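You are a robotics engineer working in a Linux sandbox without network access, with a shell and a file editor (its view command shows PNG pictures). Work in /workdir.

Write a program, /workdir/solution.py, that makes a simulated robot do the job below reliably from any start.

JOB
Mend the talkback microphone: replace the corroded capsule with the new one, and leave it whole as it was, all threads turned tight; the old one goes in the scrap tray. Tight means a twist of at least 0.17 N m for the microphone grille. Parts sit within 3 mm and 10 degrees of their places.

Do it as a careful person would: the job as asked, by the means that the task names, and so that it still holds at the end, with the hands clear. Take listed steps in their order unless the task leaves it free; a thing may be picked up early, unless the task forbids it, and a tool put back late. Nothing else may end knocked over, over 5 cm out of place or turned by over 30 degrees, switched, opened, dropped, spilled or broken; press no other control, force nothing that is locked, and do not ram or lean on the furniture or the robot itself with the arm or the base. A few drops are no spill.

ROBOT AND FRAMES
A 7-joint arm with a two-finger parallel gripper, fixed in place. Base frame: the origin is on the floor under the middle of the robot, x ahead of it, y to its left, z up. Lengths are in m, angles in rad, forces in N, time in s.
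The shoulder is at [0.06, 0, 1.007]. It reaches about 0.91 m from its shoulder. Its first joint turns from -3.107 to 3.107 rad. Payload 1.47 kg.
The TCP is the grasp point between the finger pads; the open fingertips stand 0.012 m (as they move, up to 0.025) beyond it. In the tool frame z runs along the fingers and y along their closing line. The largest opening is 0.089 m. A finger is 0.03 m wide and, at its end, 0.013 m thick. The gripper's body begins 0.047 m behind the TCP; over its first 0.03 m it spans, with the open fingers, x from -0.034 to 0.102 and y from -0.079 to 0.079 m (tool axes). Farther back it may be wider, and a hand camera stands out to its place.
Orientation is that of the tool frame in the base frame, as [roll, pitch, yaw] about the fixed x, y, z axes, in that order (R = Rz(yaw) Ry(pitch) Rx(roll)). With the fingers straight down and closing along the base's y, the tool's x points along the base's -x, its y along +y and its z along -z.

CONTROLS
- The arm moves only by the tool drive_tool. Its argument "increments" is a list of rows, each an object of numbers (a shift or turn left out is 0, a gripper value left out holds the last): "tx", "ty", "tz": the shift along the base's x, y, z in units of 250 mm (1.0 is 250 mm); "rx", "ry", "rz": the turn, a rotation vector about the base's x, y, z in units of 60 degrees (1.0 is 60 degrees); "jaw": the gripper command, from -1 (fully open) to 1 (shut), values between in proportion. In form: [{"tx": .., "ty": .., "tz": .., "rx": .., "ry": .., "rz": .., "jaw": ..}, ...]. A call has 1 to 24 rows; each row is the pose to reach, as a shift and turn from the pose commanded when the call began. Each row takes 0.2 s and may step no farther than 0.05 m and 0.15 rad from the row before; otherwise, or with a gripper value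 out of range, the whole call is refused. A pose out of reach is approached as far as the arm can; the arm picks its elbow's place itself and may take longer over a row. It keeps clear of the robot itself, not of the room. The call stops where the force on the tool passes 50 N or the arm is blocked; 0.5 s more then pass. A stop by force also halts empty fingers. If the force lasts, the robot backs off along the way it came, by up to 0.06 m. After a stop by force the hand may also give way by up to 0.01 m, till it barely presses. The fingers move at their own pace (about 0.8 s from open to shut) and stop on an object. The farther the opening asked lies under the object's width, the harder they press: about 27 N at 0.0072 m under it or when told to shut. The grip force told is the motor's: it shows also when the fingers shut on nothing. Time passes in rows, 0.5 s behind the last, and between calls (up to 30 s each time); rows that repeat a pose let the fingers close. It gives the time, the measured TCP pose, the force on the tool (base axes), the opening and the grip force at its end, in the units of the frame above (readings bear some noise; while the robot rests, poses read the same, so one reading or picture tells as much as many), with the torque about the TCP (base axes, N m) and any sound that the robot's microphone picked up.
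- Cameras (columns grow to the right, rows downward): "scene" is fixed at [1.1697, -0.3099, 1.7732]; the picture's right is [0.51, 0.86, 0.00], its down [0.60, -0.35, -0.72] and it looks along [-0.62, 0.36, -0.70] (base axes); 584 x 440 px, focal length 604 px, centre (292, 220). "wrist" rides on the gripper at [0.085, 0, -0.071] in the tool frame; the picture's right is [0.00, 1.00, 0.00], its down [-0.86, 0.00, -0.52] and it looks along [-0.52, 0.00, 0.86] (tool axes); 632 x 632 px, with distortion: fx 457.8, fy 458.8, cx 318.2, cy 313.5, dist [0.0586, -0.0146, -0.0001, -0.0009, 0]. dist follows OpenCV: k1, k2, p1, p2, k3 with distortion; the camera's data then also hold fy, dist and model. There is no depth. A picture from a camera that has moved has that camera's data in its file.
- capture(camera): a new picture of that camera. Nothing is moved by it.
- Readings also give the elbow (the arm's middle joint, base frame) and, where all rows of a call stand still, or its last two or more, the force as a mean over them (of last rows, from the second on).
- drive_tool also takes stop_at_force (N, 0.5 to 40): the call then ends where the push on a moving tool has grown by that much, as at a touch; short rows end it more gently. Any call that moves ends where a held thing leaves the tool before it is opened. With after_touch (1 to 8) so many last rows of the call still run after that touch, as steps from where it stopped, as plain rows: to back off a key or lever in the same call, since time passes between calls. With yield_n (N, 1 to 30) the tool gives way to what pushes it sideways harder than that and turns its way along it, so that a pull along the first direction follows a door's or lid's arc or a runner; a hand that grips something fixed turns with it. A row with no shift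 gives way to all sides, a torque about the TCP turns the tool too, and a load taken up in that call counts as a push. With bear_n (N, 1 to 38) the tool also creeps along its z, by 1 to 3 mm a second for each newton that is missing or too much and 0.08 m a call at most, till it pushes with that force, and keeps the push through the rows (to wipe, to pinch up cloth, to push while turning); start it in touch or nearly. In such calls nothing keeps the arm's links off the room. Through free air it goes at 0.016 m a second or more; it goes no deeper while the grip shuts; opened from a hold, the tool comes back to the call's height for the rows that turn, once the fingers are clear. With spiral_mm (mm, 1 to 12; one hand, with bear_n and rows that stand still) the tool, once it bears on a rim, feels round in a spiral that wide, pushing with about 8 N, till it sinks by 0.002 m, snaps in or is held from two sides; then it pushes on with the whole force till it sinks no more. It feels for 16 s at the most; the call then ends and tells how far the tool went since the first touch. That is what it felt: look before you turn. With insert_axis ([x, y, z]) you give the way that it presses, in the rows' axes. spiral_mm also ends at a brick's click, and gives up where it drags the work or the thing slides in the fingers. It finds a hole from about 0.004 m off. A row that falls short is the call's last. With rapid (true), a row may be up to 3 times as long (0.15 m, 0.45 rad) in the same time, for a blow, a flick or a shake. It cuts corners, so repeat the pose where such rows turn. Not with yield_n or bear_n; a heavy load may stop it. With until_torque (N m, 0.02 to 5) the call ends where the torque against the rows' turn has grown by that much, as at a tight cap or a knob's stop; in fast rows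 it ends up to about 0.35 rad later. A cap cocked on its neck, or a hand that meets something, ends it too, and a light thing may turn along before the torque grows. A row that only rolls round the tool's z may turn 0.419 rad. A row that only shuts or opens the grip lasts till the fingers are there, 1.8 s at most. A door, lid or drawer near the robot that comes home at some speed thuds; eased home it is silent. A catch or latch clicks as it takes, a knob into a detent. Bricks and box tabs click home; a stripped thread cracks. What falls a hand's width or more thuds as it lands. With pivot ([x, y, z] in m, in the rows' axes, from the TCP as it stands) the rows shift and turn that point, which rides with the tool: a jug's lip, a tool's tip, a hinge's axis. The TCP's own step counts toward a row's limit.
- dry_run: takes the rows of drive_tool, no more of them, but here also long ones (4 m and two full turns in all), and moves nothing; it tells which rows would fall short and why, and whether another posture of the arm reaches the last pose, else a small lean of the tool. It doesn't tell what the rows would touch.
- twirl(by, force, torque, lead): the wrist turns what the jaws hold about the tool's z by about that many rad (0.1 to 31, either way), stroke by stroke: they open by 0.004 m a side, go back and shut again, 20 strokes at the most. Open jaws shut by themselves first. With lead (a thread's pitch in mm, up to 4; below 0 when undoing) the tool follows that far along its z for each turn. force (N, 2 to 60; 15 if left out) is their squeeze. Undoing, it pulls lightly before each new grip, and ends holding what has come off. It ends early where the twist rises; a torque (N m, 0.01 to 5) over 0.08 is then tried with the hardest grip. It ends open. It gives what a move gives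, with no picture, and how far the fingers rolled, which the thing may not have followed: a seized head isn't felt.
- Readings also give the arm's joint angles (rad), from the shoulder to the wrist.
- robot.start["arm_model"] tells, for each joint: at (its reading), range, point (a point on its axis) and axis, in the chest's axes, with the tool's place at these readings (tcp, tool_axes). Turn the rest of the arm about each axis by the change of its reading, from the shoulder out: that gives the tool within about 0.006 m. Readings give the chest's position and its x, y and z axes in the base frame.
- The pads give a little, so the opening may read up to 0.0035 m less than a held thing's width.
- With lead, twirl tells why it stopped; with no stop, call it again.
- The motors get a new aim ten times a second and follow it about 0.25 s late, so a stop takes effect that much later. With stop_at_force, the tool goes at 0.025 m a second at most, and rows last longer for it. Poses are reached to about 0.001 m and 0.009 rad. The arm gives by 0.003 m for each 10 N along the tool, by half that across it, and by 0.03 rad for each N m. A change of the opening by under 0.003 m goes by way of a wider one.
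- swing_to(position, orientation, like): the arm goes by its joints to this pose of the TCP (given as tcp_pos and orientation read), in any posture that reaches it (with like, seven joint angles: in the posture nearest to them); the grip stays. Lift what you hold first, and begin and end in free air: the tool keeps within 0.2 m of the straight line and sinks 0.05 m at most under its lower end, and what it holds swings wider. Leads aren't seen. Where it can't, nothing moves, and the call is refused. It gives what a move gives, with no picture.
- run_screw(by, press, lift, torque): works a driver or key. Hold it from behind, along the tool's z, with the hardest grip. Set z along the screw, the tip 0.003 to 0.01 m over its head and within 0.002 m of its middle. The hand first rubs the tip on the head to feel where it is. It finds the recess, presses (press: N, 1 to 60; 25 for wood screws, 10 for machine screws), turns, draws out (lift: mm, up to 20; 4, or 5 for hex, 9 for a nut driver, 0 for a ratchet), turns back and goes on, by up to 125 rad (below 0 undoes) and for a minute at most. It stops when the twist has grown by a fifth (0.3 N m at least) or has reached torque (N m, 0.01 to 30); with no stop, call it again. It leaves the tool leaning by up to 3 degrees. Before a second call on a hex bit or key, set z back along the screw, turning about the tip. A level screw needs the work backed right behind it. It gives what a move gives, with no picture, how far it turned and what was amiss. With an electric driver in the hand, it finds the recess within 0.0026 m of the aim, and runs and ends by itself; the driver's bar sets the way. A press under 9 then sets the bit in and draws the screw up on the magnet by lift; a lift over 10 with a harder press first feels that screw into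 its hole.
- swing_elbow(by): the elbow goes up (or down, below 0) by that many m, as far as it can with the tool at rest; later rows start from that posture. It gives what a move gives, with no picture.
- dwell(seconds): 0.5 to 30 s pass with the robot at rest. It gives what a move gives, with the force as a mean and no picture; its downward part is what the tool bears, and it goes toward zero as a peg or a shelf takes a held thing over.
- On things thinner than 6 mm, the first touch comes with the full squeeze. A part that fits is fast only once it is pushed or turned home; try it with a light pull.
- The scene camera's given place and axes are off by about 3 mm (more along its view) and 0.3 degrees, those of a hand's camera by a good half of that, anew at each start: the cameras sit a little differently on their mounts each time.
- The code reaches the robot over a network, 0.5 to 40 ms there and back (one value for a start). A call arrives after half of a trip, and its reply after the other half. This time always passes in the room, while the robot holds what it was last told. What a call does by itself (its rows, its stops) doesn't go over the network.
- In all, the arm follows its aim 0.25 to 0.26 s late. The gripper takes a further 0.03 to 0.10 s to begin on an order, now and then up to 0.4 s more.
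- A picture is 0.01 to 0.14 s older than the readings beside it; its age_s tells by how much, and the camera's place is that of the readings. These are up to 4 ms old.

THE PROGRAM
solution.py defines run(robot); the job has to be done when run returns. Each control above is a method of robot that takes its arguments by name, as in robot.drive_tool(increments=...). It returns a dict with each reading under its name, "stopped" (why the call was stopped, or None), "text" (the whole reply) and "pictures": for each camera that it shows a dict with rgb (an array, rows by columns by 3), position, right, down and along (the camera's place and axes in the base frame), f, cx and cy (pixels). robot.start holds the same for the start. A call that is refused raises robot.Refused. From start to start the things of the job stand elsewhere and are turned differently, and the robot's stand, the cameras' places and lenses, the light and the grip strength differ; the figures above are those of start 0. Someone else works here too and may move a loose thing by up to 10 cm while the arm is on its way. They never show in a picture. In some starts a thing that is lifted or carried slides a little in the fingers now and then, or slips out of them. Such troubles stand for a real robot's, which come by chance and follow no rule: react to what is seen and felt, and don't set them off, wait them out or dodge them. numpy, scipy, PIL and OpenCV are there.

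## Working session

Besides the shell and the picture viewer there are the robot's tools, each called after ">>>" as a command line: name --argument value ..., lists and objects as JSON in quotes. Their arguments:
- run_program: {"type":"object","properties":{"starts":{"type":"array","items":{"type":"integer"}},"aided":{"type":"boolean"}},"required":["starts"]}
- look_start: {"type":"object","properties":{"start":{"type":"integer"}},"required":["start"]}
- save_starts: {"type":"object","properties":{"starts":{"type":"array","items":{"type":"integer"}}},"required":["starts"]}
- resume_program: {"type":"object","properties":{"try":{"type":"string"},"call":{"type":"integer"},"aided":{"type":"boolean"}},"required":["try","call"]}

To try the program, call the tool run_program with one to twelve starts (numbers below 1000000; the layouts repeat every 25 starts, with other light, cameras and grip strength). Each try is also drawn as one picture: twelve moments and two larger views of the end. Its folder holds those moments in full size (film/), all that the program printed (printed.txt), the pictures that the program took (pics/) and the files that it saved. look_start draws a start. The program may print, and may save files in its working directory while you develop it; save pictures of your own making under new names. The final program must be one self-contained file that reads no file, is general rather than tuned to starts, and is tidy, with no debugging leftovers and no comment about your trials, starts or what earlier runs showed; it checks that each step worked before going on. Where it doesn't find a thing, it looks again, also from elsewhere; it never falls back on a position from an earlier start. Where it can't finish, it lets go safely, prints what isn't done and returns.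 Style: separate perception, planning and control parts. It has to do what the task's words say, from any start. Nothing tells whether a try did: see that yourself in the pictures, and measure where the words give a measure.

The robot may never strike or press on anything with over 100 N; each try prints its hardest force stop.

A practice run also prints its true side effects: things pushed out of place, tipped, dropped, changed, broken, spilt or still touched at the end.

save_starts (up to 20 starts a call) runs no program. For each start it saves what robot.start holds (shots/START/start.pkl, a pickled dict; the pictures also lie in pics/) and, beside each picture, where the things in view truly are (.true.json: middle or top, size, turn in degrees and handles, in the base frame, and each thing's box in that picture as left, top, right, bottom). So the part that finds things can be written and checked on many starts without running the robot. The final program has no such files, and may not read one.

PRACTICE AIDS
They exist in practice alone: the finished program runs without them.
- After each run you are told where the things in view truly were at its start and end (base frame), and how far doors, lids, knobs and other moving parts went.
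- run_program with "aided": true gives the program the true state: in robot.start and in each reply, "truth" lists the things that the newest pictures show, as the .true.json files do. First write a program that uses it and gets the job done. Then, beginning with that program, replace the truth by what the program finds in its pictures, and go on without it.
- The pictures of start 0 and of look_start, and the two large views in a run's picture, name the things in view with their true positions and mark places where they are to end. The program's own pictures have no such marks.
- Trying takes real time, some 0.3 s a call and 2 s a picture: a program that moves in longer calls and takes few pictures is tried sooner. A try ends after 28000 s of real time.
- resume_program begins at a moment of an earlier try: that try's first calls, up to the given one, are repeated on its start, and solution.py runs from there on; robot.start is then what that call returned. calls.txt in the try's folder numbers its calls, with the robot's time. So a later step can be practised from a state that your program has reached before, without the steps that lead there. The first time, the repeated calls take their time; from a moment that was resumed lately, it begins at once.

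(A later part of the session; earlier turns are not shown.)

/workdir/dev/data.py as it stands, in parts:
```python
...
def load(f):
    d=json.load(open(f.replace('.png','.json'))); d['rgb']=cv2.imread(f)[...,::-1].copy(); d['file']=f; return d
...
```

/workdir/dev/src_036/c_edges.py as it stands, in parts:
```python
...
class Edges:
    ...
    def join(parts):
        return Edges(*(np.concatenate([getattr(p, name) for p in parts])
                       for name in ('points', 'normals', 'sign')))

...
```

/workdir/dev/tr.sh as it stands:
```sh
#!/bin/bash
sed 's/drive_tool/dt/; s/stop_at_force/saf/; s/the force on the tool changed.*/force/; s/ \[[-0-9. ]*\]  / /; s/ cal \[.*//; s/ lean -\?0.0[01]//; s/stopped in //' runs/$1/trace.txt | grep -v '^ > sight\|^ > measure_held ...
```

>>> run_program --starts '[112,113,114,115,116,117,118,119,120,121,122,123]'

```text
start 112: the program ran to its end; ended at 365 s after 236 calls; force stops 0; side effects: none; picture: runs/038_start112/film.png
truly, at the start (base frame, m): talkback microphone middle [0.545, 0.153, 0.812], turned -72.0 degrees; new capsule middle [0.694, 0.26, 0.786], turned -70.0 degrees; microphone grille middle [0.545, 0.153, 0.884], turned -72.0 degrees; talk scrap top [0.53, -0.001, 0.764], turned -91.0 degrees; scrap tray middle [0.53, -0.001, 0.773], turned -91.0 degrees; white capsule block middle [0.694, 0.26, 0.767], turned -90.0 degrees
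truly, at the end (base frame, m): talkback microphone middle [0.545, 0.154, 0.812], turned -72.0 degrees; microphone grille middle [0.545, 0.154, 0.884], turned -84.0 degrees; corroded capsule middle [0.532, 0.002, 0.784], turned -82.0 degrees; talk scrap top [0.53, -0.001, 0.764], turned -91.0 degrees; scrap tray middle [0.53, -0.001, 0.773], turned -91.0 degrees; white capsule block middle [0.694, 0.26, 0.767], turned -90.0 degrees; duster middle [0.862, 0.042, 0.76]; battery tester middle [0.9, 0.24, 0.775], turned 0.0 degrees
truly, parts that move: tester key slides from 0 (shut) to 2 (open) mm: -0 at the start, -0 to -0 on the way, -0 at the end; spring contact slides from 0 (shut) to 3 (open) mm: -0 at the start, -0 to -0 on the way, -0 at the end
Done; the grille is tight at 0.28 N m.

start 113: the program ran to its end; ended at 389 s after 270 calls; force stops 0; side effects: none; picture: runs/038_start113/film.png
truly, at the start (base frame, m): talkback microphone middle [0.567, 0.257, 0.812], turned -78.0 degrees; new capsule middle [0.589, 0.379, 0.786], turned -66.0 degrees; microphone grille middle [0.567, 0.257, 0.884], turned -78.0 degrees; talk scrap top [0.543, 0.079, 0.764], turned -87.0 degrees
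truly, at the end (base frame, m): talkback microphone middle [0.567, 0.257, 0.812], turned -78.0 degrees; microphone grille middle [0.567, 0.257, 0.884], turned -65.0 degrees; corroded capsule middle [0.547, 0.082, 0.784], turned -98.0 degrees; talk scrap top [0.543, 0.079, 0.764], turned -87.0 degrees; white capsule block middle [0.589, 0.379, 0.767], turned -86.0 degrees; scrap tray middle [0.543, 0.079, 0.773], turned -87.0 degrees; duster middle [0.862, 0.142, 0.76]
truly, parts that move: tester key slides from 0 (shut) to 2 (open) mm: -0 at the start, -0 to -0 on the way, -0 at the end; charger switch turns from -12 (shut) to 12 (open) degrees: -12 at the start, -12 to -12 on the way, -12 at the end
Done; the grille is tight at 0.27 N m.

start 114: the program ran to its end; ended at 372 s after 235 calls; force stops 0; side effects: none; picture: runs/038_start114/film.png
truly, at the start (base frame, m): talkback microphone middle [0.659, 0.255, 0.812], turned -82.0 degrees; new capsule middle [0.59, 0.418, 0.786], turned -103.0 degrees; microphone grille middle [0.659, 0.255, 0.884], turned -82.0 degrees; talk scrap top [0.596, 0.068, 0.764], turned -91.0 degrees; white capsule block middle [0.59, 0.418, 0.767], turned -123.0 degrees
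truly, at the end (base frame, m): talkback microphone middle [0.659, 0.255, 0.812], turned -82.0 degrees; microphone grille middle [0.659, 0.255, 0.884], turned -77.0 degrees; corroded capsule middle [0.598, 0.069, 0.784], turned -92.0 degrees; talk scrap top [0.596, 0.068, 0.764], turned -91.0 degrees; white capsule block middle [0.59, 0.418, 0.767], turned -123.0 degrees; scrap tray middle [0.596, 0.068, 0.773], turned -91.0 degrees; tester key middle [0.938, 0.315, 0.782], slid to -0.0 (shut 0.0, open 0.002); duster middle [0.912, 0.142, 0.76]; battery tester middle [0.95, 0.34, 0.775], turned 0.0 degrees; charger switch middle [0.928, 0.528, 0.789], turned to -12.0 degrees (shut -12.0, open 12.0)
truly, parts that move: tester key slides from 0 (shut) to 2 (open) mm: -0 at the start, -0 to -0 on the way, -0 at the end; charger switch turns from -12 (shut) to 12 (open) degrees: -12 at the start, -12 to -12 on the way, -12 at the end; spring contact slides from 0 (shut) to 3 (open) mm: -0 at the start, -0 to -0 on the way, -0 at the end
Done; the grille is tight at 0.26 N m.

start 115: the program ran to its end; ended at 373 s after 249 calls; force stops 0; side effects: none; picture: runs/038_start115/film.png
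truly, at the start (base frame, m): talkback microphone middle [0.21, 0.531, 0.812], turned -33.0 degrees; new capsule middle [0.151, 0.649, 0.786], turned -14.0 degrees; microphone grille middle [0.21, 0.531, 0.884], turned -33.0 degrees; talk scrap top [0.346, 0.398, 0.764], turned -30.0 degrees
truly, at the end (base frame, m): talkback microphone middle [0.21, 0.531, 0.812], turned -33.0 degrees; microphone grille middle [0.21, 0.531, 0.884], turned -29.0 degrees; corroded capsule middle [0.348, 0.401, 0.784], turned -53.0 degrees; talk scrap top [0.347, 0.399, 0.764], turned -31.0 degrees; white capsule block middle [0.151, 0.649, 0.767], turned -34.0 degrees; scrap tray middle [0.347, 0.399, 0.773], turned -31.0 degrees; tester key middle [0.405, 0.78, 0.782], slid to -0.0 (shut 0.0, open 0.002); duster middle [0.509, 0.639, 0.76]; battery tester middle [0.396, 0.806, 0.775], turned 45.0 degrees; charger switch middle [0.248, 0.923, 0.789], turned to -12.0 degrees (shut -12.0, open 12.0)
truly, parts that move: spring contact slides from 0 (shut) to 3 (open) mm: -0 at the start, -0 to -0 on the way, -0 at the end; tester key slides from 0 (shut) to 2 (open) mm: -0 at the start, -0 to -0 on the way, -0 at the end; charger switch turns from -12 (shut) to 12 (open) degrees: -12 at the start, -12 to -12 on the way, -12 at the end
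Done; the grille is tight at 0.26 N m.

start 116: the program ran to its end; ended at 393 s after 265 calls; force stops 0; side effects: none; picture: runs/038_start116/film.png
truly, at the start (base frame, m): talkback microphone middle [0.644, 0.171, 0.812], turned -79.0 degrees; new capsule middle [0.637, 0.311, 0.786], turned -81.0 degrees; microphone grille middle [0.644, 0.171, 0.884], turned -79.0 degrees; talk scrap top [0.653, 0.015, 0.764], turned -71.0 degrees
truly, at the end (base frame, m): talkback microphone middle [0.644, 0.171, 0.812], turned -79.0 degrees; microphone grille middle [0.644, 0.171, 0.884], turned -84.0 degrees; corroded capsule middle [0.657, 0.017, 0.784], turned -49.0 degrees; talk scrap top [0.655, 0.014, 0.764], turned -71.0 degrees; white capsule block middle [0.636, 0.311, 0.767], turned -101.0 degrees; scrap tray middle [0.655, 0.014, 0.773], turned -71.0 degrees; tester key middle [0.988, 0.215, 0.782], slid to -0.0 (shut 0.0, open 0.002); duster middle [0.962, 0.042, 0.76]; battery tester middle [1.0, 0.24, 0.775], turned 0.0 degrees
truly, parts that move: tester key slides from 0 (shut) to 2 (open) mm: -0 at the start, -0 to -0 on the way, -0 at the end
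Done; the grille is tight at 0.26 N m.

start 117: the program ran to its end; ended at 379 s after 248 calls; force stops 0; side effects: none; picture: runs/038_start117/film.png
truly, at the start (base frame, m): talkback microphone middle [0.626, 0.269, 0.812], turned -80.0 degrees; new capsule middle [0.577, 0.397, 0.786], turned -64.0 degrees; microphone grille middle [0.626, 0.269, 0.884], turned -80.0 degrees; talk scrap top [0.575, 0.109, 0.764], turned -82.0 degrees
truly, at the end (base frame, m): talkback microphone middle [0.627, 0.269, 0.812], turned -80.0 degrees; microphone grille middle [0.627, 0.269, 0.884], turned -76.0 degrees; corroded capsule middle [0.577, 0.112, 0.784], turned -150.0 degrees; talk scrap top [0.576, 0.109, 0.764], turned -82.0 degrees; white capsule block middle [0.577, 0.396, 0.767], turned -84.0 degrees; scrap tray middle [0.576, 0.109, 0.773], turned -82.0 degrees; tester key middle [0.888, 0.315, 0.782], slid to -0.0 (shut 0.0, open 0.002); duster middle [0.862, 0.142, 0.76]; battery tester middle [0.9, 0.34, 0.775], turned 0.0 degrees; charger switch middle [0.878, 0.528, 0.789], turned to -12.0 degrees (shut -12.0, open 12.0)
truly, parts that move: spring contact slides from 0 (shut) to 3 (open) mm: -0 at the start, -0 to -0 on the way, -0 at the end; tester key slides from 0 (shut) to 2 (open) mm: -0 at the start, -0 to -0 on the way, -0 at the end; charger switch turns from -12 (shut) to 12 (open) degrees: -12 at the start, -12 to -12 on the way, -12 at the end
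Done; the grille is tight at 0.26 N m.

start 118: the program ran to its end; ended at 467 s after 299 calls; force stops 0; side effects: none; picture: runs/038_start118/film.png
truly, at the start (base frame, m): talkback microphone middle [0.641, -0.324, 0.812], turned -132.0 degrees; new capsule middle [0.822, -0.289, 0.786], turned -80.0 degrees; microphone grille middle [0.641, -0.324, 0.884], turned -132.0 degrees; talk scrap top [0.522, -0.437, 0.764], turned -130.0 degrees; scrap tray middle [0.522, -0.437, 0.773], turned -130.0 degrees
truly, at the end (base frame, m): talkback microphone middle [0.642, -0.324, 0.812], turned -132.0 degrees; microphone grille middle [0.642, -0.324, 0.884], turned -123.0 degrees; corroded capsule middle [0.527, -0.434, 0.784], turned -161.0 degrees; talk scrap top [0.522, -0.437, 0.764], turned -130.0 degrees; scrap tray middle [0.522, -0.437, 0.773], turned -130.0 degrees; white capsule block middle [0.822, -0.289, 0.767], turned -100.0 degrees; tester key middle [0.886, -0.511, 0.782], slid to -0.0 (shut 0.0, open 0.002); duster middle [0.745, -0.615, 0.76]; battery tester middle [0.912, -0.502, 0.775], turned -45.0 degrees
truly, parts that move: tester key slides from 0 (shut) to 2 (open) mm: -0 at the start, -0 to -0 on the way, -0 at the end; charger switch turns from -12 (shut) to 12 (open) degrees: -12 at the start, -12 to -12 on the way, -12 at the end; spring contact slides from 0 (shut) to 3 (open) mm: -0 at the start, -0 to -0 on the way, -0 at the end
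Trouble: the grille is not where it was
Done; the grille is tight at 0.24 N m.

start 119: the program ran to its end; ended at 376 s after 244 calls; force stops 0; side effects: none; picture: runs/038_start119/film.png
truly, at the start (base frame, m): talkback microphone middle [0.243, 0.48, 0.812], turned -57.0 degrees; new capsule middle [0.159, 0.613, 0.786], turned 3.0 degrees; microphone grille middle [0.243, 0.48, 0.884], turned -57.0 degrees; talk scrap top [0.319, 0.301, 0.764], turned -53.0 degrees; scrap tray middle [0.319, 0.301, 0.773], turned -53.0 degrees; duster middle [0.509, 0.568, 0.76]
truly, at the end (base frame, m): talkback microphone middle [0.243, 0.48, 0.812], turned -58.0 degrees; microphone grille middle [0.243, 0.48, 0.884], turned -57.0 degrees; corroded capsule middle [0.32, 0.304, 0.784], turned -104.0 degrees; talk scrap top [0.319, 0.301, 0.764], turned -53.0 degrees; white capsule block middle [0.159, 0.613, 0.767], turned -17.0 degrees; scrap tray middle [0.319, 0.301, 0.773], turned -53.0 degrees; tester key middle [0.405, 0.709, 0.782], slid to -0.0 (shut 0.0, open 0.002); duster middle [0.509, 0.568, 0.76]; battery tester middle [0.396, 0.735, 0.775], turned 45.0 degrees
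truly, parts that move: spring contact slides from 0 (shut) to 3 (open) mm: -0 at the start, -0 to -0 on the way, -0 at the end; tester key slides from 0 (shut) to 2 (open) mm: -0 at the start, -0 to -0 on the way, -0 at the end; charger switch turns from -12 (shut) to 12 (open) degrees: -12 at the start, -12 to -12 on the way, -12 at the end
Done; the grille is tight at 0.29 N m.

start 120: the program ran to its end; ended at 374 s after 252 calls; force stops 0; side effects: none; picture: runs/038_start120/film.png
truly, at the start (base frame, m): talkback microphone middle [0.567, 0.269, 0.812], turned -115.0 degrees; new capsule middle [0.531, 0.411, 0.786], turned -45.0 degrees; microphone grille middle [0.567, 0.269, 0.884], turned -115.0 degrees; talk scrap top [0.535, 0.109, 0.764], turned -82.0 degrees
truly, at the end (base frame, m): talkback microphone middle [0.567, 0.269, 0.812], turned -115.0 degrees; microphone grille middle [0.567, 0.269, 0.884], turned -116.0 degrees; corroded capsule middle [0.537, 0.114, 0.784], turned -125.0 degrees; talk scrap top [0.535, 0.11, 0.764], turned -82.0 degrees; white capsule block middle [0.531, 0.411, 0.767], turned -65.0 degrees; scrap tray middle [0.535, 0.11, 0.773], turned -82.0 degrees; duster middle [0.862, 0.142, 0.76]
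truly, parts that move: tester key slides from 0 (shut) to 2 (open) mm: -0 at the start, -0 to -0 on the way, -0 at the end; charger switch turns from -12 (shut) to 12 (open) degrees: -12 at the start, -12 to -12 on the way, -12 at the end
Done; the grille is tight at 0.29 N m.

start 121: the program ran to its end; ended at 413 s after 273 calls; force stops 0; side effects: none; picture: runs/038_start121/film.png
truly, at the start (base frame, m): talkback microphone middle [0.566, 0.257, 0.812], turned -38.0 degrees; new capsule middle [0.644, 0.159, 0.786], turned 0.0 degrees; microphone grille middle [0.566, 0.257, 0.884], turned -38.0 degrees; talk scrap top [0.571, 0.052, 0.764], turned -50.0 degrees; scrap tray middle [0.571, 0.052, 0.773], turned -50.0 degrees; white capsule block middle [0.644, 0.159, 0.767], turned -20.0 degrees
truly, at the end (base frame, m): talkback microphone middle [0.566, 0.257, 0.812], turned -38.0 degrees; microphone grille middle [0.566, 0.257, 0.884], turned -45.0 degrees; corroded capsule middle [0.573, 0.055, 0.784], turned -8.0 degrees; talk scrap top [0.571, 0.052, 0.764], turned -50.0 degrees; white capsule block middle [0.644, 0.159, 0.767], turned -20.0 degrees; tester key middle [0.759, 0.356, 0.782], slid to -0.0 (shut 0.0, open 0.002); scrap tray middle [0.571, 0.052, 0.773], turned -50.0 degrees; battery tester middle [0.75, 0.382, 0.775], turned 45.0 degrees; charger switch middle [0.601, 0.499, 0.789], turned to -12.0 degrees (shut -12.0, open 12.0); duster middle [0.863, 0.214, 0.76]; battery charger middle [0.601, 0.573, 0.778], turned 45.0 degrees
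truly, parts that move: spring contact slides from 0 (shut) to 3 (open) mm: -0 at the start, -0 to -0 on the way, -0 at the end; charger switch turns from -12 (shut) to 12 (open) degrees: -12 at the start, -12 to -12 on the way, -12 at the end; tester key slides from 0 (shut) to 2 (open) mm: -0 at the start, -0 to -0 on the way, -0 at the end
Done; the grille is tight at 0.27 N m.

start 122: the program ran to its end; ended at 385 s after 252 calls; force stops 0; side effects: none; picture: runs/038_start122/film.png
truly, at the start (base frame, m): talkback microphone middle [0.69, 0.262, 0.812], turned -83.0 degrees; new capsule middle [0.618, 0.415, 0.786], turned -47.0 degrees; microphone grille middle [0.69, 0.262, 0.884], turned -83.0 degrees; talk scrap top [0.625, 0.095, 0.764], turned -68.0 degrees; scrap tray middle [0.625, 0.095, 0.773], turned -68.0 degrees
truly, at the end (base frame, m): talkback microphone middle [0.69, 0.262, 0.812], turned -84.0 degrees; microphone grille middle [0.69, 0.262, 0.884], turned -73.0 degrees; corroded capsule middle [0.627, 0.097, 0.784], turned -144.0 degrees; talk scrap top [0.625, 0.095, 0.764], turned -68.0 degrees; white capsule block middle [0.618, 0.414, 0.767], turned -67.0 degrees; scrap tray middle [0.625, 0.095, 0.773], turned -68.0 degrees; tester key middle [0.938, 0.315, 0.782], slid to -0.0 (shut 0.0, open 0.002); duster middle [0.912, 0.142, 0.76]; battery tester middle [0.95, 0.34, 0.775], turned 0.0 degrees
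truly, parts that move: tester key slides from 0 (shut) to 2 (open) mm: -0 at the start, -0 to -0 on the way, -0 at the end; spring contact slides from 0 (shut) to 3 (open) mm: -0 at the start, -0 to -0 on the way, -0 at the end; charger switch turns from -12 (shut) to 12 (open) degrees: -12 at the start, -12 to -12 on the way, -12 at the end
Done; the grille is tight at 0.26 N m.

start 123: the program ran to its end; ended at 371 s after 242 calls; force stops 0; side effects: none; picture: runs/038_start123/film.png
truly, at the start (base frame, m): talkback microphone middle [0.567, 0.166, 0.812], turned -70.0 degrees; new capsule middle [0.623, 0.301, 0.786], turned -79.0 degrees; microphone grille middle [0.567, 0.166, 0.884], turned -70.0 degrees; talk scrap top [0.59, 0.004, 0.764], turned -88.0 degrees; scrap tray middle [0.59, 0.004, 0.773], turned -88.0 degrees
truly, at the end (base frame, m): talkback microphone middle [0.567, 0.166, 0.812], turned -70.0 degrees; microphone grille middle [0.567, 0.166, 0.884], turned -78.0 degrees; corroded capsule middle [0.592, 0.007, 0.784], turned -110.0 degrees; talk scrap top [0.591, 0.004, 0.764], turned -88.0 degrees; white capsule block middle [0.623, 0.301, 0.767], turned -99.0 degrees; scrap tray middle [0.591, 0.004, 0.773], turned -88.0 degrees; tester key middle [0.888, 0.215, 0.782], slid to -0.0 (shut 0.0, open 0.002); duster middle [0.862, 0.042, 0.76]; battery tester middle [0.9, 0.24, 0.775], turned 0.0 degrees; charger switch middle [0.878, 0.428, 0.789], turned to -12.0 degrees (shut -12.0, open 12.0)
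truly, parts that move: tester key slides from 0 (shut) to 2 (open) mm: -0 at the start, -0 to -0 on the way, -0 at the end; charger switch turns from -12 (shut) to 12 (open) degrees: -12 at the start, -12 to -12 on the way, -12 at the end; spring contact slides from 0 (shut) to 3 (open) mm: -0 at the start, -0 to -0 on the way, -0 at the end
Done; the grille is tight at 0.24 N m.
```

```bash
cd /workdir; cat > dev/tyaw2.py <<'E'
import pickle,glob,re,sys,numpy as np
for d in sorted(glob.glob('runs/'+sys.argv[1]+'*')):
    L=pickle.load(open(d+'/log.pkl','rb')); seq=[]
    for r in L:
        t=[x for x in r['truth'] or [] if x['name']=='microphone grille']
        if t:
            v=(r['label'][:3],round(t[0]['yaw']))
            if not seq or seq[-1][1:]!=v[1:]: seq.append(v)
    y0=seq[0][1]; txt=open(d+'/trace.txt').read()
    dy=[(l.split()[1][:4],(int(l.split()[-1])-(90-y0)+180)%360-180) for blk in txt.split('== ') if blk.startswith(('take_off','put_on')) for l in blk.split('\n') if 'dyaw' in l]
    print(d[5:],' '.join('%s:%d'%(a,b-y0) for a,b in seq),'| tracked-true',dy)
E
python3 dev/tyaw2.py 037; W=130 dev/tr.sh 037_start0 | sed -n '/== take_off/,/== scrap/p' | grep 'roll' | awk '{$1=$1};1' | sed 's/F \[.*\] Tz/Tz/' | cut -c1-120
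```

```text
037_start0 sur:0 tak:-11 put:-9 put:8 scr:13 | tracked-true [('conf', -6), ('conf', -8), ('meas', -8), ('conf', -8)]
037_start12 sur:0 tak:63 put:1 put:2 scr:8 | tracked-true [('conf', 8), ('conf', 8), ('meas', -1), ('conf', -2)]
037_start19 sur:0 tak:74 put:-6 scr:-2 | tracked-true [('conf', 6), ('conf', 6), ('meas', 6), ('conf', 6)]
037_start22 sur:0 tak:118 put:1 scr:4 | tracked-true [('conf', -1), ('conf', -1), ('meas', -1), ('conf', -1)]
037_start24 sur:0 tak:38 put:1 put:2 scr:8 | tracked-true [('conf', -1), ('conf', -1), ('meas', -1), ('conf', -2)]
037_start4 sur:0 tak:92 put:0 put:1 scr:5 | tracked-true [('conf', -1), ('conf', -1), ('meas', 0), ('conf', -1)]
37 dt 2 [569.3 253.6 950.6] roll 0.93 Tz -0.02 w 0.089
38 dt 1 {'saf': 8} [569.8 252.7 949. ] roll 0.94 Tz 0.03 w 0.089
41 dt 1 [569.9 252.9 949.2] roll 0.94 Tz 0.0 w 0.0648
42 dt 5 [568.7 253.2 948.7] roll 0.55 Tz -0.01 w 0.0648
44 dt 2 {'saf': 8} [569.6 253.1 941.2] roll 0.55 Tz 0.03 w 0.0648
46 dt 10 {'saf': 6} [569.2 253.4 896.8] roll 0.55 Tz -0.05 w 0.0648
48 dt 1 [569.7 253.1 896.8] roll 0.55 Tz 0.03 w 0.0484
49 dt 3 {'bear_n': 6} [569.7 253.1 896.7] roll 0.55 Tz 0.02 w 0.0484
53 dt 13 {'until_torque': 0.6, 'bear_n': 6} [569.7 253.5 897.3] roll 5.73 Tz -0.04 w 0.0484
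54 dt 1 [569.6 253.5 897.2] roll 5.73 Tz -0.01 w 0.0649
57 dt 13 [568.5 253.4 893.2] roll 0.54 Tz -0.01 w 0.0649
58 dt 1 [568.8 253. 894.6] roll 0.55 Tz 0.03 w 0.0649
59 dt 1 [569.3 253.8 894.6] roll 0.55 Tz 0.0 w 0.0649
60 dt 1 [569.1 253.8 896.1] roll 0.55 Tz -0.01 w 0.0649
61 dt 1 [569.6 253.5 896.4] roll 0.55 Tz 0.02 w 0.0482
62 dt 3 {'bear_n': 6} [569.6 253.5 896.4] roll 0.55 Tz 0.02 w 0.0482
66 dt 13 {'until_torque': 0.2, 'bear_n': 6} [569.6 253.5 897. ] roll 5.74 Tz -0.06 w 0.0482
67 dt 1 [569.5 253.5 896.9] roll 5.74 Tz -0.01 w 0.0651
70 dt 13 [569.2 252.9 893.8] roll 0.55 Tz 0.01 w 0.0651
71 dt 1 [569.2 253.1 894.8] roll 0.55 Tz 0.02 w 0.0651
73 dt 1 [569.6 253. 895.2] roll 0.55 Tz -0.01 w 0.0486
74 dt 3 {'bear_n': 6} [569.6 253. 895.2] roll 0.55 Tz -0.02 w 0.0486
78 dt 13 {'until_torque': 0.2, 'bear_n': 6} [569.5 253.5 895.6] roll 5.73 Tz -0.03 w 0.0486
79 dt 1 [569.4 253.5 895.5] roll 5.73 Tz 0.01 w 0.0657
82 dt 13 [569.4 253.1 891.2] roll 0.55 Tz 0.0 w 0.0657
83 dt 1 [569.2 253.2 896.3] roll 0.55 Tz 0.0 w 0.0657
85 dt 1 [569.5 253.2 896.7] roll 0.55 Tz -0.03 w 0.0491
86 dt 3 {'bear_n': 6} [569.5 253.2 896.7] roll 0.55 Tz -0.01 w 0.0491
90 dt 13 {'until_torque': 0.2, 'bear_n': 6} [569.6 253.6 897.3] roll 5.74 Tz 0.02 w 0.0491
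90 dt 1 [569.5 253.6 897.3] roll 5.74 Tz 0.03 w 0.0491
92 dt 6 {'saf': 8} [570. 253. 906.5] roll 5.74 Tz 0.04 w 0.0491
97 dt 10 {'saf': 8} [569.7 252.7 947.2] roll 5.74 Tz 0.01 w 0.0491
102 dt 22 [591.9 316.6 967.5] roll 3.48 Tz 0.01 w 0.0482
108 dt 22 {'saf': 8} [618. 331.8 862.7] roll 3.48 Tz -0.02 w 0.0482
110 dt 7 {'saf': 8} [625.9 335.7 830. ] roll 3.48 Tz 0.01 w 0.0482
110 dt 1 [627.5 336.1 829.6] roll 3.48 Tz -0.03 w 0.0482
114 dt 20 {'saf': 3} [627.9 337.3 800.6] roll 3.48 Tz 0.03 w 0.0482 row 17: force
115 dt 1 [627.9 337.3 800.6] roll 3.48 Tz 0.01 w 0.0694
118 dt 10 {'saf': 9} [627. 336.9 851.5] roll 3.48 Tz 0.0 w 0.0694
```

```bash
cd /workdir; cat > dev/tfacet.py <<'E'
import pickle,glob,numpy as np
from scipy.spatial.transform import Rotation as R
D=[];W=[]
for f in sorted(glob.glob('runs/0[23]*/log.pkl')):
    for r in pickle.load(open(f,'rb')):
        t=[x for x in r.get('truth') or [] if x['name']=='microphone grille']
        if t and r['label']=='put_on' and .046<r['width']<.052 and t[0].get('tilt',0)<4:
            y=R.from_euler('xyz',r['ori']).as_matrix()[:,1]
            D.append(t[0]['yaw']-np.degrees(np.arctan2(y[1],y[0]))); W.append(r['width']); break
D=np.array(D); print(len(D))
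for n in (6,8,10,12,14,16,18,20,22,24,28,32,36,40,48):
    z=np.exp(1j*np.radians(D)*n).mean(); print(n,round(abs(z),2),round(np.degrees(np.angle(z))/n,1),end=' | ')
E
python3 dev/tfacet.py
```

```text
49
6 0.07 29.8 | 8 0.17 6.6 | 10 0.23 -10.2 | 12 0.25 11.9 | 14 0.14 0.2 | 16 0.17 9.9 | 18 0.06 -2.5 | 20 0.11 -7.2 | 22 0.11 -7.1 | 24 0.12 -2.1 | 28 0.16 -2.9 | 32 0.11 5.4 | 36 0.41 -4.1 | 40 0.19 -1.5 | 48 0.1 -0.5 | 
```

>>> run_program --starts '[1024,2318,3771,4402,5160,6913,7255,8629,9041,10347,21119,35208]'

```text
start 1024: the program ran to its end; ended at 368 s after 243 calls; force stops 0; side effects: none; picture: runs/039_start1024/film.png
truly, at the start (base frame, m): talkback microphone middle [0.505, 0.277, 0.812], turned -76.0 degrees; new capsule middle [0.424, 0.42, 0.786], turned -56.0 degrees; microphone grille middle [0.505, 0.277, 0.884], turned -76.0 degrees; talk scrap top [0.481, 0.122, 0.764], turned -113.0 degrees; white capsule block middle [0.424, 0.42, 0.767], turned -76.0 degrees
truly, at the end (base frame, m): talkback microphone middle [0.505, 0.277, 0.812], turned -76.0 degrees; microphone grille middle [0.505, 0.277, 0.884], turned -74.0 degrees; corroded capsule middle [0.484, 0.126, 0.784], turned -106.0 degrees; talk scrap top [0.481, 0.123, 0.764], turned -113.0 degrees; scrap tray middle [0.481, 0.123, 0.773], turned -113.0 degrees; white capsule block middle [0.424, 0.42, 0.767], turned -76.0 degrees; tester key middle [0.788, 0.315, 0.782], slid to -0.0 (shut 0.0, open 0.002); duster middle [0.762, 0.142, 0.76]; battery tester middle [0.8, 0.34, 0.775], turned 0.0 degrees; charger switch middle [0.778, 0.528, 0.789], turned to -12.0 degrees (shut -12.0, open 12.0)
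truly, parts that move: spring contact slides from 0 (shut) to 3 (open) mm: -0 at the start, -0 to -0 on the way, -0 at the end; tester key slides from 0 (shut) to 2 (open) mm: -0 at the start, -0 to -0 on the way, -0 at the end; charger switch turns from -12 (shut) to 12 (open) degrees: -12 at the start, -12 to -12 on the way, -12 at the end
Done; the grille is tight at 0.25 N m.

start 2318: the program ran to its end; ended at 788 s after 426 calls; force stops 0; side effects: talk grille on the floor; picture: runs/039_start2318/film.png
truly, at the start (base frame, m): talkback microphone middle [0.641, -0.324, 0.812], turned -132.0 degrees; new capsule middle [0.822, -0.289, 0.786], turned -80.0 degrees; microphone grille middle [0.641, -0.324, 0.884], turned -132.0 degrees
truly, at the end (base frame, m): talkback microphone middle [0.641, -0.325, 0.812], turned -132.0 degrees; new capsule middle [0.641, -0.325, 0.878], turned -132.0 degrees; microphone grille middle [0.532, -0.259, 0.025], turned 142.0 degrees; corroded capsule middle [0.525, -0.436, 0.784], turned -152.0 degrees; talk scrap top [0.522, -0.438, 0.764], turned -130.0 degrees
truly, parts that move: tester key slides from 0 (shut) to 2 (open) mm: -0 at the start, -0 to -0 on the way, -0 at the end; charger switch turns from -12 (shut) to 12 (open) degrees: -12 at the start, -12 to -12 on the way, -12 at the end; spring contact slides from 0 (shut) to 3 (open) mm: -0 at the start, -0 to -0 on the way, -0 at the end; desk lamp switch slides from 0 (shut) to 2 (open) mm: -0 at the start, -0 to -0 on the way, -0 at the end
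Trouble: the part slipped out of the fingers
Trouble: the grille is nowhere to be seen
Trouble: the grille is nowhere to be seen
Trouble: the grille is nowhere to be seen
Trouble: the grille is nowhere to be seen
Trouble: the grille is nowhere to be seen
Trouble: the grille is nowhere to be seen
Not done: the grille is not screwed on tight.

start 3771: the program ran to its end; ended at 570 s after 392 calls; force stops 0; side effects: none; picture: runs/039_start3771/film.png
truly, at the start (base frame, m): talkback microphone middle [0.566, 0.258, 0.812], turned -38.0 degrees; new capsule middle [0.644, 0.159, 0.786], turned 0.0 degrees; microphone grille middle [0.566, 0.258, 0.884], turned -38.0 degrees; talk scrap top [0.571, 0.052, 0.764], turned -50.0 degrees; scrap tray middle [0.571, 0.052, 0.773], turned -50.0 degrees
truly, at the end (base frame, m): talkback microphone middle [0.566, 0.258, 0.812], turned -38.0 degrees; new capsule middle [0.566, 0.258, 0.878], turned -38.0 degrees; microphone grille middle [0.479, 0.189, 0.79], turned 45.0 degrees; corroded capsule middle [0.572, 0.054, 0.784], turned -14.0 degrees; talk scrap top [0.571, 0.052, 0.764], turned -50.0 degrees; scrap tray middle [0.571, 0.052, 0.773], turned -50.0 degrees; white capsule block middle [0.644, 0.159, 0.767], turned -20.0 degrees; spring contact middle [0.71, 0.385, 0.787], slid to -0.0 (shut 0.0, open 0.003); tester key middle [0.759, 0.356, 0.782], slid to -0.0 (shut 0.0, open 0.002); charger switch middle [0.601, 0.499, 0.789], turned to -12.0 degrees (shut -12.0, open 12.0); battery tester middle [0.75, 0.382, 0.775], turned 45.0 degrees; spring contact middle [0.615, 0.523, 0.793], slid to -0.0 (shut 0.0, open 0.003); spring contact middle [0.594, 0.544, 0.793], slid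 to -0.0 (shut 0.0, open 0.003); spring contact middle [0.572, 0.565, 0.793], slid to -0.0 (shut 0.0, open 0.003); duster middle [0.862, 0.215, 0.76]; spring contact middle [0.551, 0.587, 0.793], slid to -0.0 (shut 0.0, open 0.003)
truly, parts that move: spring contact slides from 0 (shut) to 3 (open) mm: -0 at the start, -0 to -0 on the way, -0 at the end; tester key slides from 0 (shut) to 2 (open) mm: -0 at the start, -0 to -0 on the way, -0 at the end; charger switch turns from -12 (shut) to 12 (open) degrees: -12 at the start, -12 to -12 on the way, -12 at the end; desk lamp switch slides from 0 (shut) to 2 (open) mm: -0 at the start, -0 to -0 on the way, -0 at the end
Trouble: the part slipped out of the fingers
Trouble: there is no clear way
Trouble: there is no clear way
Trouble: there is no clear way
Trouble: a move was refused: row 1 steps farther than a row can; nothing moved
Trouble: there is no clear way
Trouble: there is no clear way
Not done: the grille is not screwed on tight.

start 4402: the program ran to its end; ended at 380 s after 256 calls; force stops 0; side effects: none; picture: runs/039_start4402/film.png
truly, at the start (base frame, m): talkback microphone middle [0.317, 0.573, 0.812], turned -42.0 degrees; new capsule middle [0.182, 0.634, 0.786], turned -38.0 degrees; microphone grille middle [0.317, 0.573, 0.884], turned -42.0 degrees; talk scrap top [0.382, 0.442, 0.764], turned -56.0 degrees
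truly, at the end (base frame, m): talkback microphone middle [0.317, 0.573, 0.812], turned -43.0 degrees; microphone grille middle [0.317, 0.573, 0.884], turned -41.0 degrees; corroded capsule middle [0.383, 0.445, 0.784], turned -63.0 degrees; talk scrap top [0.382, 0.442, 0.764], turned -56.0 degrees; scrap tray middle [0.382, 0.442, 0.773], turned -56.0 degrees; white capsule block middle [0.182, 0.634, 0.767], turned -58.0 degrees; tester key middle [0.476, 0.78, 0.782], slid to -0.0 (shut 0.0, open 0.002); battery tester middle [0.467, 0.806, 0.775], turned 45.0 degrees; duster middle [0.58, 0.639, 0.76]; charger switch middle [0.319, 0.923, 0.789], turned to -12.0 degrees (shut -12.0, open 12.0)
truly, parts that move: spring contact slides from 0 (shut) to 3 (open) mm: -0 at the start, -0 to -0 on the way, -0 at the end; tester key slides from 0 (shut) to 2 (open) mm: -0 at the start, -0 to -0 on the way, -0 at the end; charger switch turns from -12 (shut) to 12 (open) degrees: -12 at the start, -12 to -12 on the way, -12 at the end
Done; the grille is tight at 0.28 N m.

start 5160: the program ran to its end; ended at 364 s after 228 calls; force stops 0; side effects: none; picture: runs/039_start5160/film.png
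truly, at the start (base frame, m): talkback microphone middle [0.234, 0.518, 0.812], turned -26.0 degrees; new capsule middle [0.136, 0.677, 0.786], turned -24.0 degrees; microphone grille middle [0.234, 0.518, 0.884], turned -26.0 degrees; talk scrap top [0.352, 0.392, 0.764], turned -36.0 degrees
truly, at the end (base frame, m): talkback microphone middle [0.234, 0.518, 0.812], turned -26.0 degrees; microphone grille middle [0.234, 0.518, 0.884], turned -30.0 degrees; corroded capsule middle [0.354, 0.395, 0.784], turned -16.0 degrees; talk scrap top [0.352, 0.392, 0.764], turned -36.0 degrees; scrap tray middle [0.352, 0.392, 0.773], turned -36.0 degrees; white capsule block middle [0.136, 0.677, 0.767], turned -44.0 degrees; tester key middle [0.405, 0.78, 0.782], slid to -0.0 (shut 0.0, open 0.002); duster middle [0.509, 0.639, 0.76]; battery tester middle [0.396, 0.806, 0.775], turned 45.0 degrees; charger switch middle [0.248, 0.923, 0.789], turned to -12.0 degrees (shut -12.0, open 12.0)
truly, parts that move: tester key slides from 0 (shut) to 2 (open) mm: -0 at the start, -0 to -0 on the way, -0 at the end; charger switch turns from -12 (shut) to 12 (open) degrees: -12 at the start, -12 to -12 on the way, -12 at the end
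Done; the grille is tight at 0.29 N m.

start 6913: the program ran to its end; ended at 365 s after 234 calls; force stops 0; side effects: none; picture: runs/039_start6913/film.png
truly, at the start (base frame, m): talkback microphone middle [0.567, 0.257, 0.812], turned -78.0 degrees; new capsule middle [0.589, 0.379, 0.786], turned -66.0 degrees; microphone grille middle [0.567, 0.257, 0.884], turned -78.0 degrees; talk scrap top [0.543, 0.079, 0.764], turned -87.0 degrees
truly, at the end (base frame, m): talkback microphone middle [0.567, 0.257, 0.812], turned -78.0 degrees; microphone grille middle [0.567, 0.257, 0.884], turned -76.0 degrees; corroded capsule middle [0.543, 0.083, 0.784], turned -118.0 degrees; talk scrap top [0.543, 0.079, 0.764], turned -87.0 degrees; white capsule block middle [0.589, 0.379, 0.767], turned -86.0 degrees; scrap tray middle [0.543, 0.079, 0.773], turned -87.0 degrees; duster middle [0.862, 0.142, 0.76]
truly, parts that move: tester key slides from 0 (shut) to 2 (open) mm: -0 at the start, -0 to -0 on the way, -0 at the end; charger switch turns from -12 (shut) to 12 (open) degrees: -12 at the start, -12 to -12 on the way, -12 at the end
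Done; the grille is tight at 0.25 N m.

start 7255: the program ran to its end; ended at 385 s after 255 calls; force stops 0; side effects: none; picture: runs/039_start7255/film.png
truly, at the start (base frame, m): talkback microphone middle [0.567, 0.272, 0.812], turned -88.0 degrees; new capsule middle [0.417, 0.345, 0.786], turned -92.0 degrees; microphone grille middle [0.567, 0.272, 0.884], turned -88.0 degrees; talk scrap top [0.463, 0.126, 0.764], turned -67.0 degrees; scrap tray middle [0.463, 0.126, 0.773], turned -67.0 degrees; white capsule block middle [0.417, 0.345, 0.767], turned -112.0 degrees
truly, at the end (base frame, m): talkback microphone middle [0.567, 0.272, 0.812], turned -88.0 degrees; microphone grille middle [0.567, 0.272, 0.884], turned -89.0 degrees; corroded capsule middle [0.466, 0.131, 0.784], turned -87.0 degrees; talk scrap top [0.463, 0.126, 0.764], turned -67.0 degrees; white capsule block middle [0.417, 0.345, 0.767], turned -112.0 degrees; scrap tray middle [0.463, 0.126, 0.773], turned -67.0 degrees; tester key middle [0.788, 0.315, 0.782], slid to -0.0 (shut 0.0, open 0.002); battery tester middle [0.8, 0.34, 0.775], turned 0.0 degrees; duster middle [0.762, 0.142, 0.76]; desk lamp middle [0.921, 0.15, 0.988], turned -120.0 degrees
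truly, parts that move: tester key slides from 0 (shut) to 2 (open) mm: -0 at the start, -0 to -0 on the way, -0 at the end; spring contact slides from 0 (shut) to 3 (open) mm: -0 at the start, -0 to -0 on the way, -0 at the end; charger switch turns from -12 (shut) to 12 (open) degrees: -12 at the start, -12 to -12 on the way, -12 at the end; desk lamp switch slides from 0 (shut) to 2 (open) mm: -0 at the start, -0 to -0 on the way, -0 at the end
Done; the grille is tight at 0.30 N m.

start 8629: the program ran to its end; ended at 375 s after 239 calls; force stops 0; side effects: none; picture: runs/039_start8629/film.png
truly, at the start (base frame, m): talkback microphone middle [0.703, 0.213, 0.812], turned -63.0 degrees; new capsule middle [0.725, 0.385, 0.786], turned -53.0 degrees; microphone grille middle [0.703, 0.213, 0.884], turned -63.0 degrees; talk scrap top [0.689, 0.035, 0.764], turned -105.0 degrees; scrap tray middle [0.689, 0.035, 0.773], turned -105.0 degrees
truly, at the end (base frame, m): talkback microphone middle [0.704, 0.213, 0.812], turned -63.0 degrees; microphone grille middle [0.704, 0.213, 0.884], turned -68.0 degrees; corroded capsule middle [0.692, 0.037, 0.784], turned -112.0 degrees; talk scrap top [0.689, 0.035, 0.764], turned -105.0 degrees; white capsule block middle [0.725, 0.385, 0.767], turned -73.0 degrees; scrap tray middle [0.689, 0.035, 0.773], turned -105.0 degrees; duster middle [0.962, 0.092, 0.76]; battery tester middle [1.0, 0.29, 0.775], turned 0.0 degrees
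truly, parts that move: tester key slides from 0 (shut) to 2 (open) mm: -0 at the start, -0 to -0 on the way, -0 at the end; spring contact slides from 0 (shut) to 3 (open) mm: -0 at the start, -0 to -0 on the way, -0 at the end; charger switch turns from -12 (shut) to 12 (open) degrees: -12 at the start, -12 to -12 on the way, -12 at the end
Done; the grille is tight at 0.24 N m.

start 9041: the program ran to its end; ended at 204 s after 113 calls; force stops 0; side effects: talk grille on the floor; picture: runs/039_start9041/film.png
truly, at the start (base frame, m): talkback microphone middle [0.644, 0.171, 0.812], turned -79.0 degrees; new capsule middle [0.637, 0.311, 0.786], turned -81.0 degrees; microphone grille middle [0.644, 0.171, 0.884], turned -79.0 degrees; talk scrap top [0.653, 0.015, 0.764], turned -71.0 degrees; scrap tray middle [0.653, 0.015, 0.773], turned -71.0 degrees
truly, at the end (base frame, m): talkback microphone middle [0.644, 0.171, 0.812], turned -79.0 degrees; new capsule middle [0.637, 0.311, 0.786], turned -81.0 degrees; microphone grille middle [0.553, 0.186, 0.03], turned 117.0 degrees; corroded capsule middle [0.644, 0.171, 0.878], turned -79.0 degrees; white capsule block middle [0.637, 0.311, 0.767], turned -101.0 degrees; scrap tray middle [0.653, 0.015, 0.773], turned -71.0 degrees
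truly, parts that move: tester key slides from 0 (shut) to 2 (open) mm: -0 at the start, -0 to -0 on the way, -0 at the end
Trouble: there is nothing to stand the part on
Trouble: there is nothing to stand the part on
Trouble: there is nothing to stand the part on
Trouble: there is nothing to stand the part on
Trouble: there is nothing to stand the part on
Trouble: there is nothing to stand the part on
Trouble: there is nothing to stand the part on
Not done: the corroded capsule is not in the scrap tray; the new capsule is not fitted; the grille is not screwed on tight.

start 10347: the program ran to its end; ended at 385 s after 253 calls; force stops 0; side effects: none; picture: runs/039_start10347/film.png
truly, at the start (base frame, m): talkback microphone middle [0.69, 0.262, 0.812], turned -83.0 degrees; new capsule middle [0.618, 0.415, 0.786], turned -47.0 degrees; microphone grille middle [0.69, 0.262, 0.884], turned -83.0 degrees; talk scrap top [0.625, 0.095, 0.764], turned -68.0 degrees; scrap tray middle [0.625, 0.095, 0.773], turned -68.0 degrees
truly, at the end (base frame, m): talkback microphone middle [0.69, 0.262, 0.812], turned -84.0 degrees; microphone grille middle [0.69, 0.262, 0.884], turned -74.0 degrees; corroded capsule middle [0.626, 0.098, 0.784], turned -134.0 degrees; talk scrap top [0.625, 0.096, 0.764], turned -68.0 degrees; white capsule block middle [0.618, 0.415, 0.767], turned -67.0 degrees; scrap tray middle [0.625, 0.096, 0.773], turned -68.0 degrees; tester key middle [0.938, 0.315, 0.782], slid to -0.0 (shut 0.0, open 0.002); duster middle [0.912, 0.142, 0.76]; battery tester middle [0.95, 0.34, 0.775], turned 0.0 degrees; charger switch middle [0.928, 0.528, 0.789], turned to -12.0 degrees (shut -12.0, open 12.0)
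truly, parts that move: tester key slides from 0 (shut) to 2 (open) mm: -0 at the start, -0 to -0 on the way, -0 at the end; charger switch turns from -12 (shut) to 12 (open) degrees: -12 at the start, -12 to -12 on the way, -12 at the end; spring contact slides from 0 (shut) to 3 (open) mm: -0 at the start, -0 to -0 on the way, -0 at the end
Done; the grille is tight at 0.25 N m.

start 21119: the program ran to its end; ended at 397 s after 264 calls; force stops 0; side effects: none; picture: runs/039_start21119/film.png
truly, at the start (base frame, m): talkback microphone middle [0.243, 0.48, 0.812], turned -57.0 degrees; new capsule middle [0.159, 0.613, 0.786], turned 3.0 degrees; microphone grille middle [0.243, 0.48, 0.884], turned -57.0 degrees; talk scrap top [0.319, 0.301, 0.764], turned -53.0 degrees; white capsule block middle [0.159, 0.613, 0.767], turned -17.0 degrees; scrap tray middle [0.319, 0.301, 0.773], turned -53.0 degrees
truly, at the end (base frame, m): talkback microphone middle [0.243, 0.48, 0.812], turned -58.0 degrees; microphone grille middle [0.243, 0.48, 0.884], turned -56.0 degrees; corroded capsule middle [0.321, 0.304, 0.784], turned -98.0 degrees; talk scrap top [0.319, 0.301, 0.764], turned -53.0 degrees; white capsule block middle [0.159, 0.613, 0.767], turned -17.0 degrees; scrap tray middle [0.319, 0.301, 0.773], turned -53.0 degrees; tester key middle [0.405, 0.709, 0.782], slid to -0.0 (shut 0.0, open 0.002); duster middle [0.509, 0.568, 0.76]; battery tester middle [0.396, 0.735, 0.775], turned 45.0 degrees; charger switch middle [0.248, 0.852, 0.789], turned to -12.0 degrees (shut -12.0, open 12.0)
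truly, parts that move: tester key slides from 0 (shut) to 2 (open) mm: -0 at the start, -0 to -0 on the way, -0 at the end; charger switch turns from -12 (shut) to 12 (open) degrees: -12 at the start, -12 to -12 on the way, -12 at the end; spring contact slides from 0 (shut) to 3 (open) mm: -0 at the start, -0 to -0 on the way, -0 at the end
Done; the grille is tight at 0.25 N m.

start 35208: the program ran to its end; ended at 443 s after 281 calls; force stops 0; side effects: none; picture: runs/039_start35208/film.png
truly, at the start (base frame, m): talkback microphone middle [0.611, 0.255, 0.812], turned -96.0 degrees; new capsule middle [0.585, 0.425, 0.786], turned -97.0 degrees; microphone grille middle [0.611, 0.255, 0.884], turned -96.0 degrees; talk scrap top [0.596, 0.111, 0.764], turned -87.0 degrees; scrap tray middle [0.596, 0.111, 0.773], turned -87.0 degrees
truly, at the end (base frame, m): talkback microphone middle [0.612, 0.255, 0.812], turned -96.0 degrees; microphone grille middle [0.612, 0.255, 0.884], turned -110.0 degrees; corroded capsule middle [0.599, 0.114, 0.784], turned -106.0 degrees; talk scrap top [0.596, 0.111, 0.764], turned -87.0 degrees; scrap tray middle [0.596, 0.111, 0.773], turned -87.0 degrees; white capsule block middle [0.585, 0.425, 0.767], turned -117.0 degrees; tester key middle [0.938, 0.315, 0.782], slid to -0.0 (shut 0.0, open 0.002); duster middle [0.912, 0.142, 0.76]; battery tester middle [0.95, 0.34, 0.775], turned 0.0 degrees
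truly, parts that move: tester key slides from 0 (shut) to 2 (open) mm: -0 at the start, -0 to -0 on the way, -0 at the end
Trouble: the grille is not where it was
Done; the grille is tight at 0.26 N m.
```

View /workdir/runs/039_start9041/film.png

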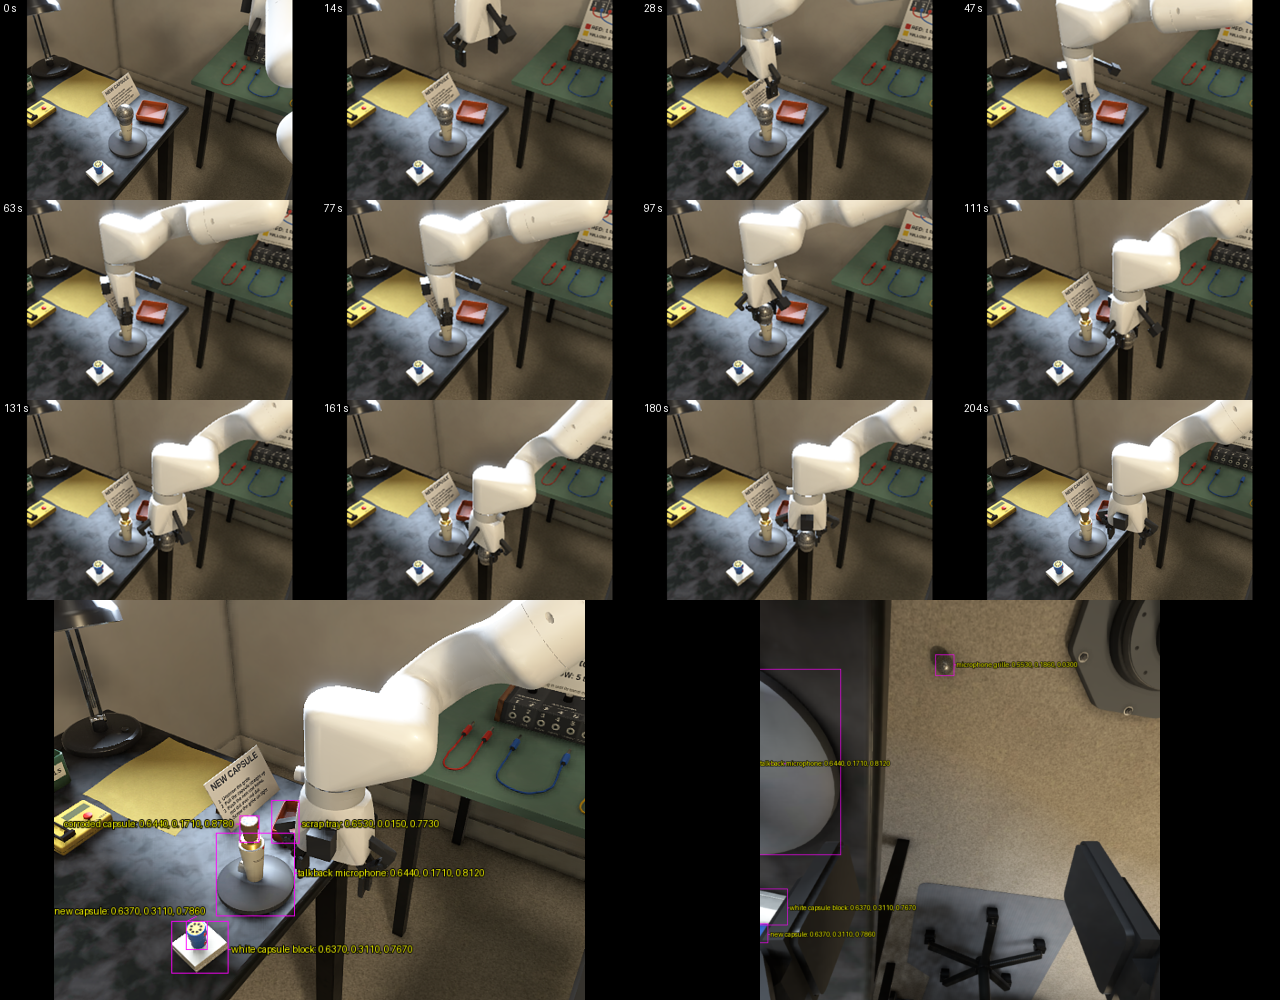

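```bash
cd /workdir; ls runs/039_start9041/pics | tr '\n' ' '; cat runs/039_start9041/pics/003_wrist.json 2>/dev/null | head -c 900; echo; sed -n 60,80p runs/039_start9041/calls.txt
```

```text
000_scene.json 000_scene.png 000_wrist.json 000_wrist.png 002_scene.json 002_scene.png 006_wrist.json 006_wrist.png 010_wrist.json 010_wrist.png 014_wrist.json 014_wrist.png 022_wrist.json 022_wrist.png 029_wrist.json 029_wrist.png 035_wrist.json 035_wrist.png 
60 90.4 s drive_tool
61 92.1 s drive_tool
62 93.2 s drive_tool
63 96.7 s drive_tool
64 97.4 s drive_tool
65 99.1 s drive_tool
66 100.2 s dwell
67 101.2 s dwell
68 103.7 s drive_tool
69 103.9 s dry_run
70 106.2 s drive_tool
71 111.1 s drive_tool
72 112.9 s drive_tool
73 117.4 s drive_tool
74 120.3 s drive_tool
75 120.4 s dry_run
76 121.8 s drive_tool
77 123.3 s drive_tool
78 124.0 s drive_tool
79 128.5 s drive_tool
80 131.5 s drive_tool
```

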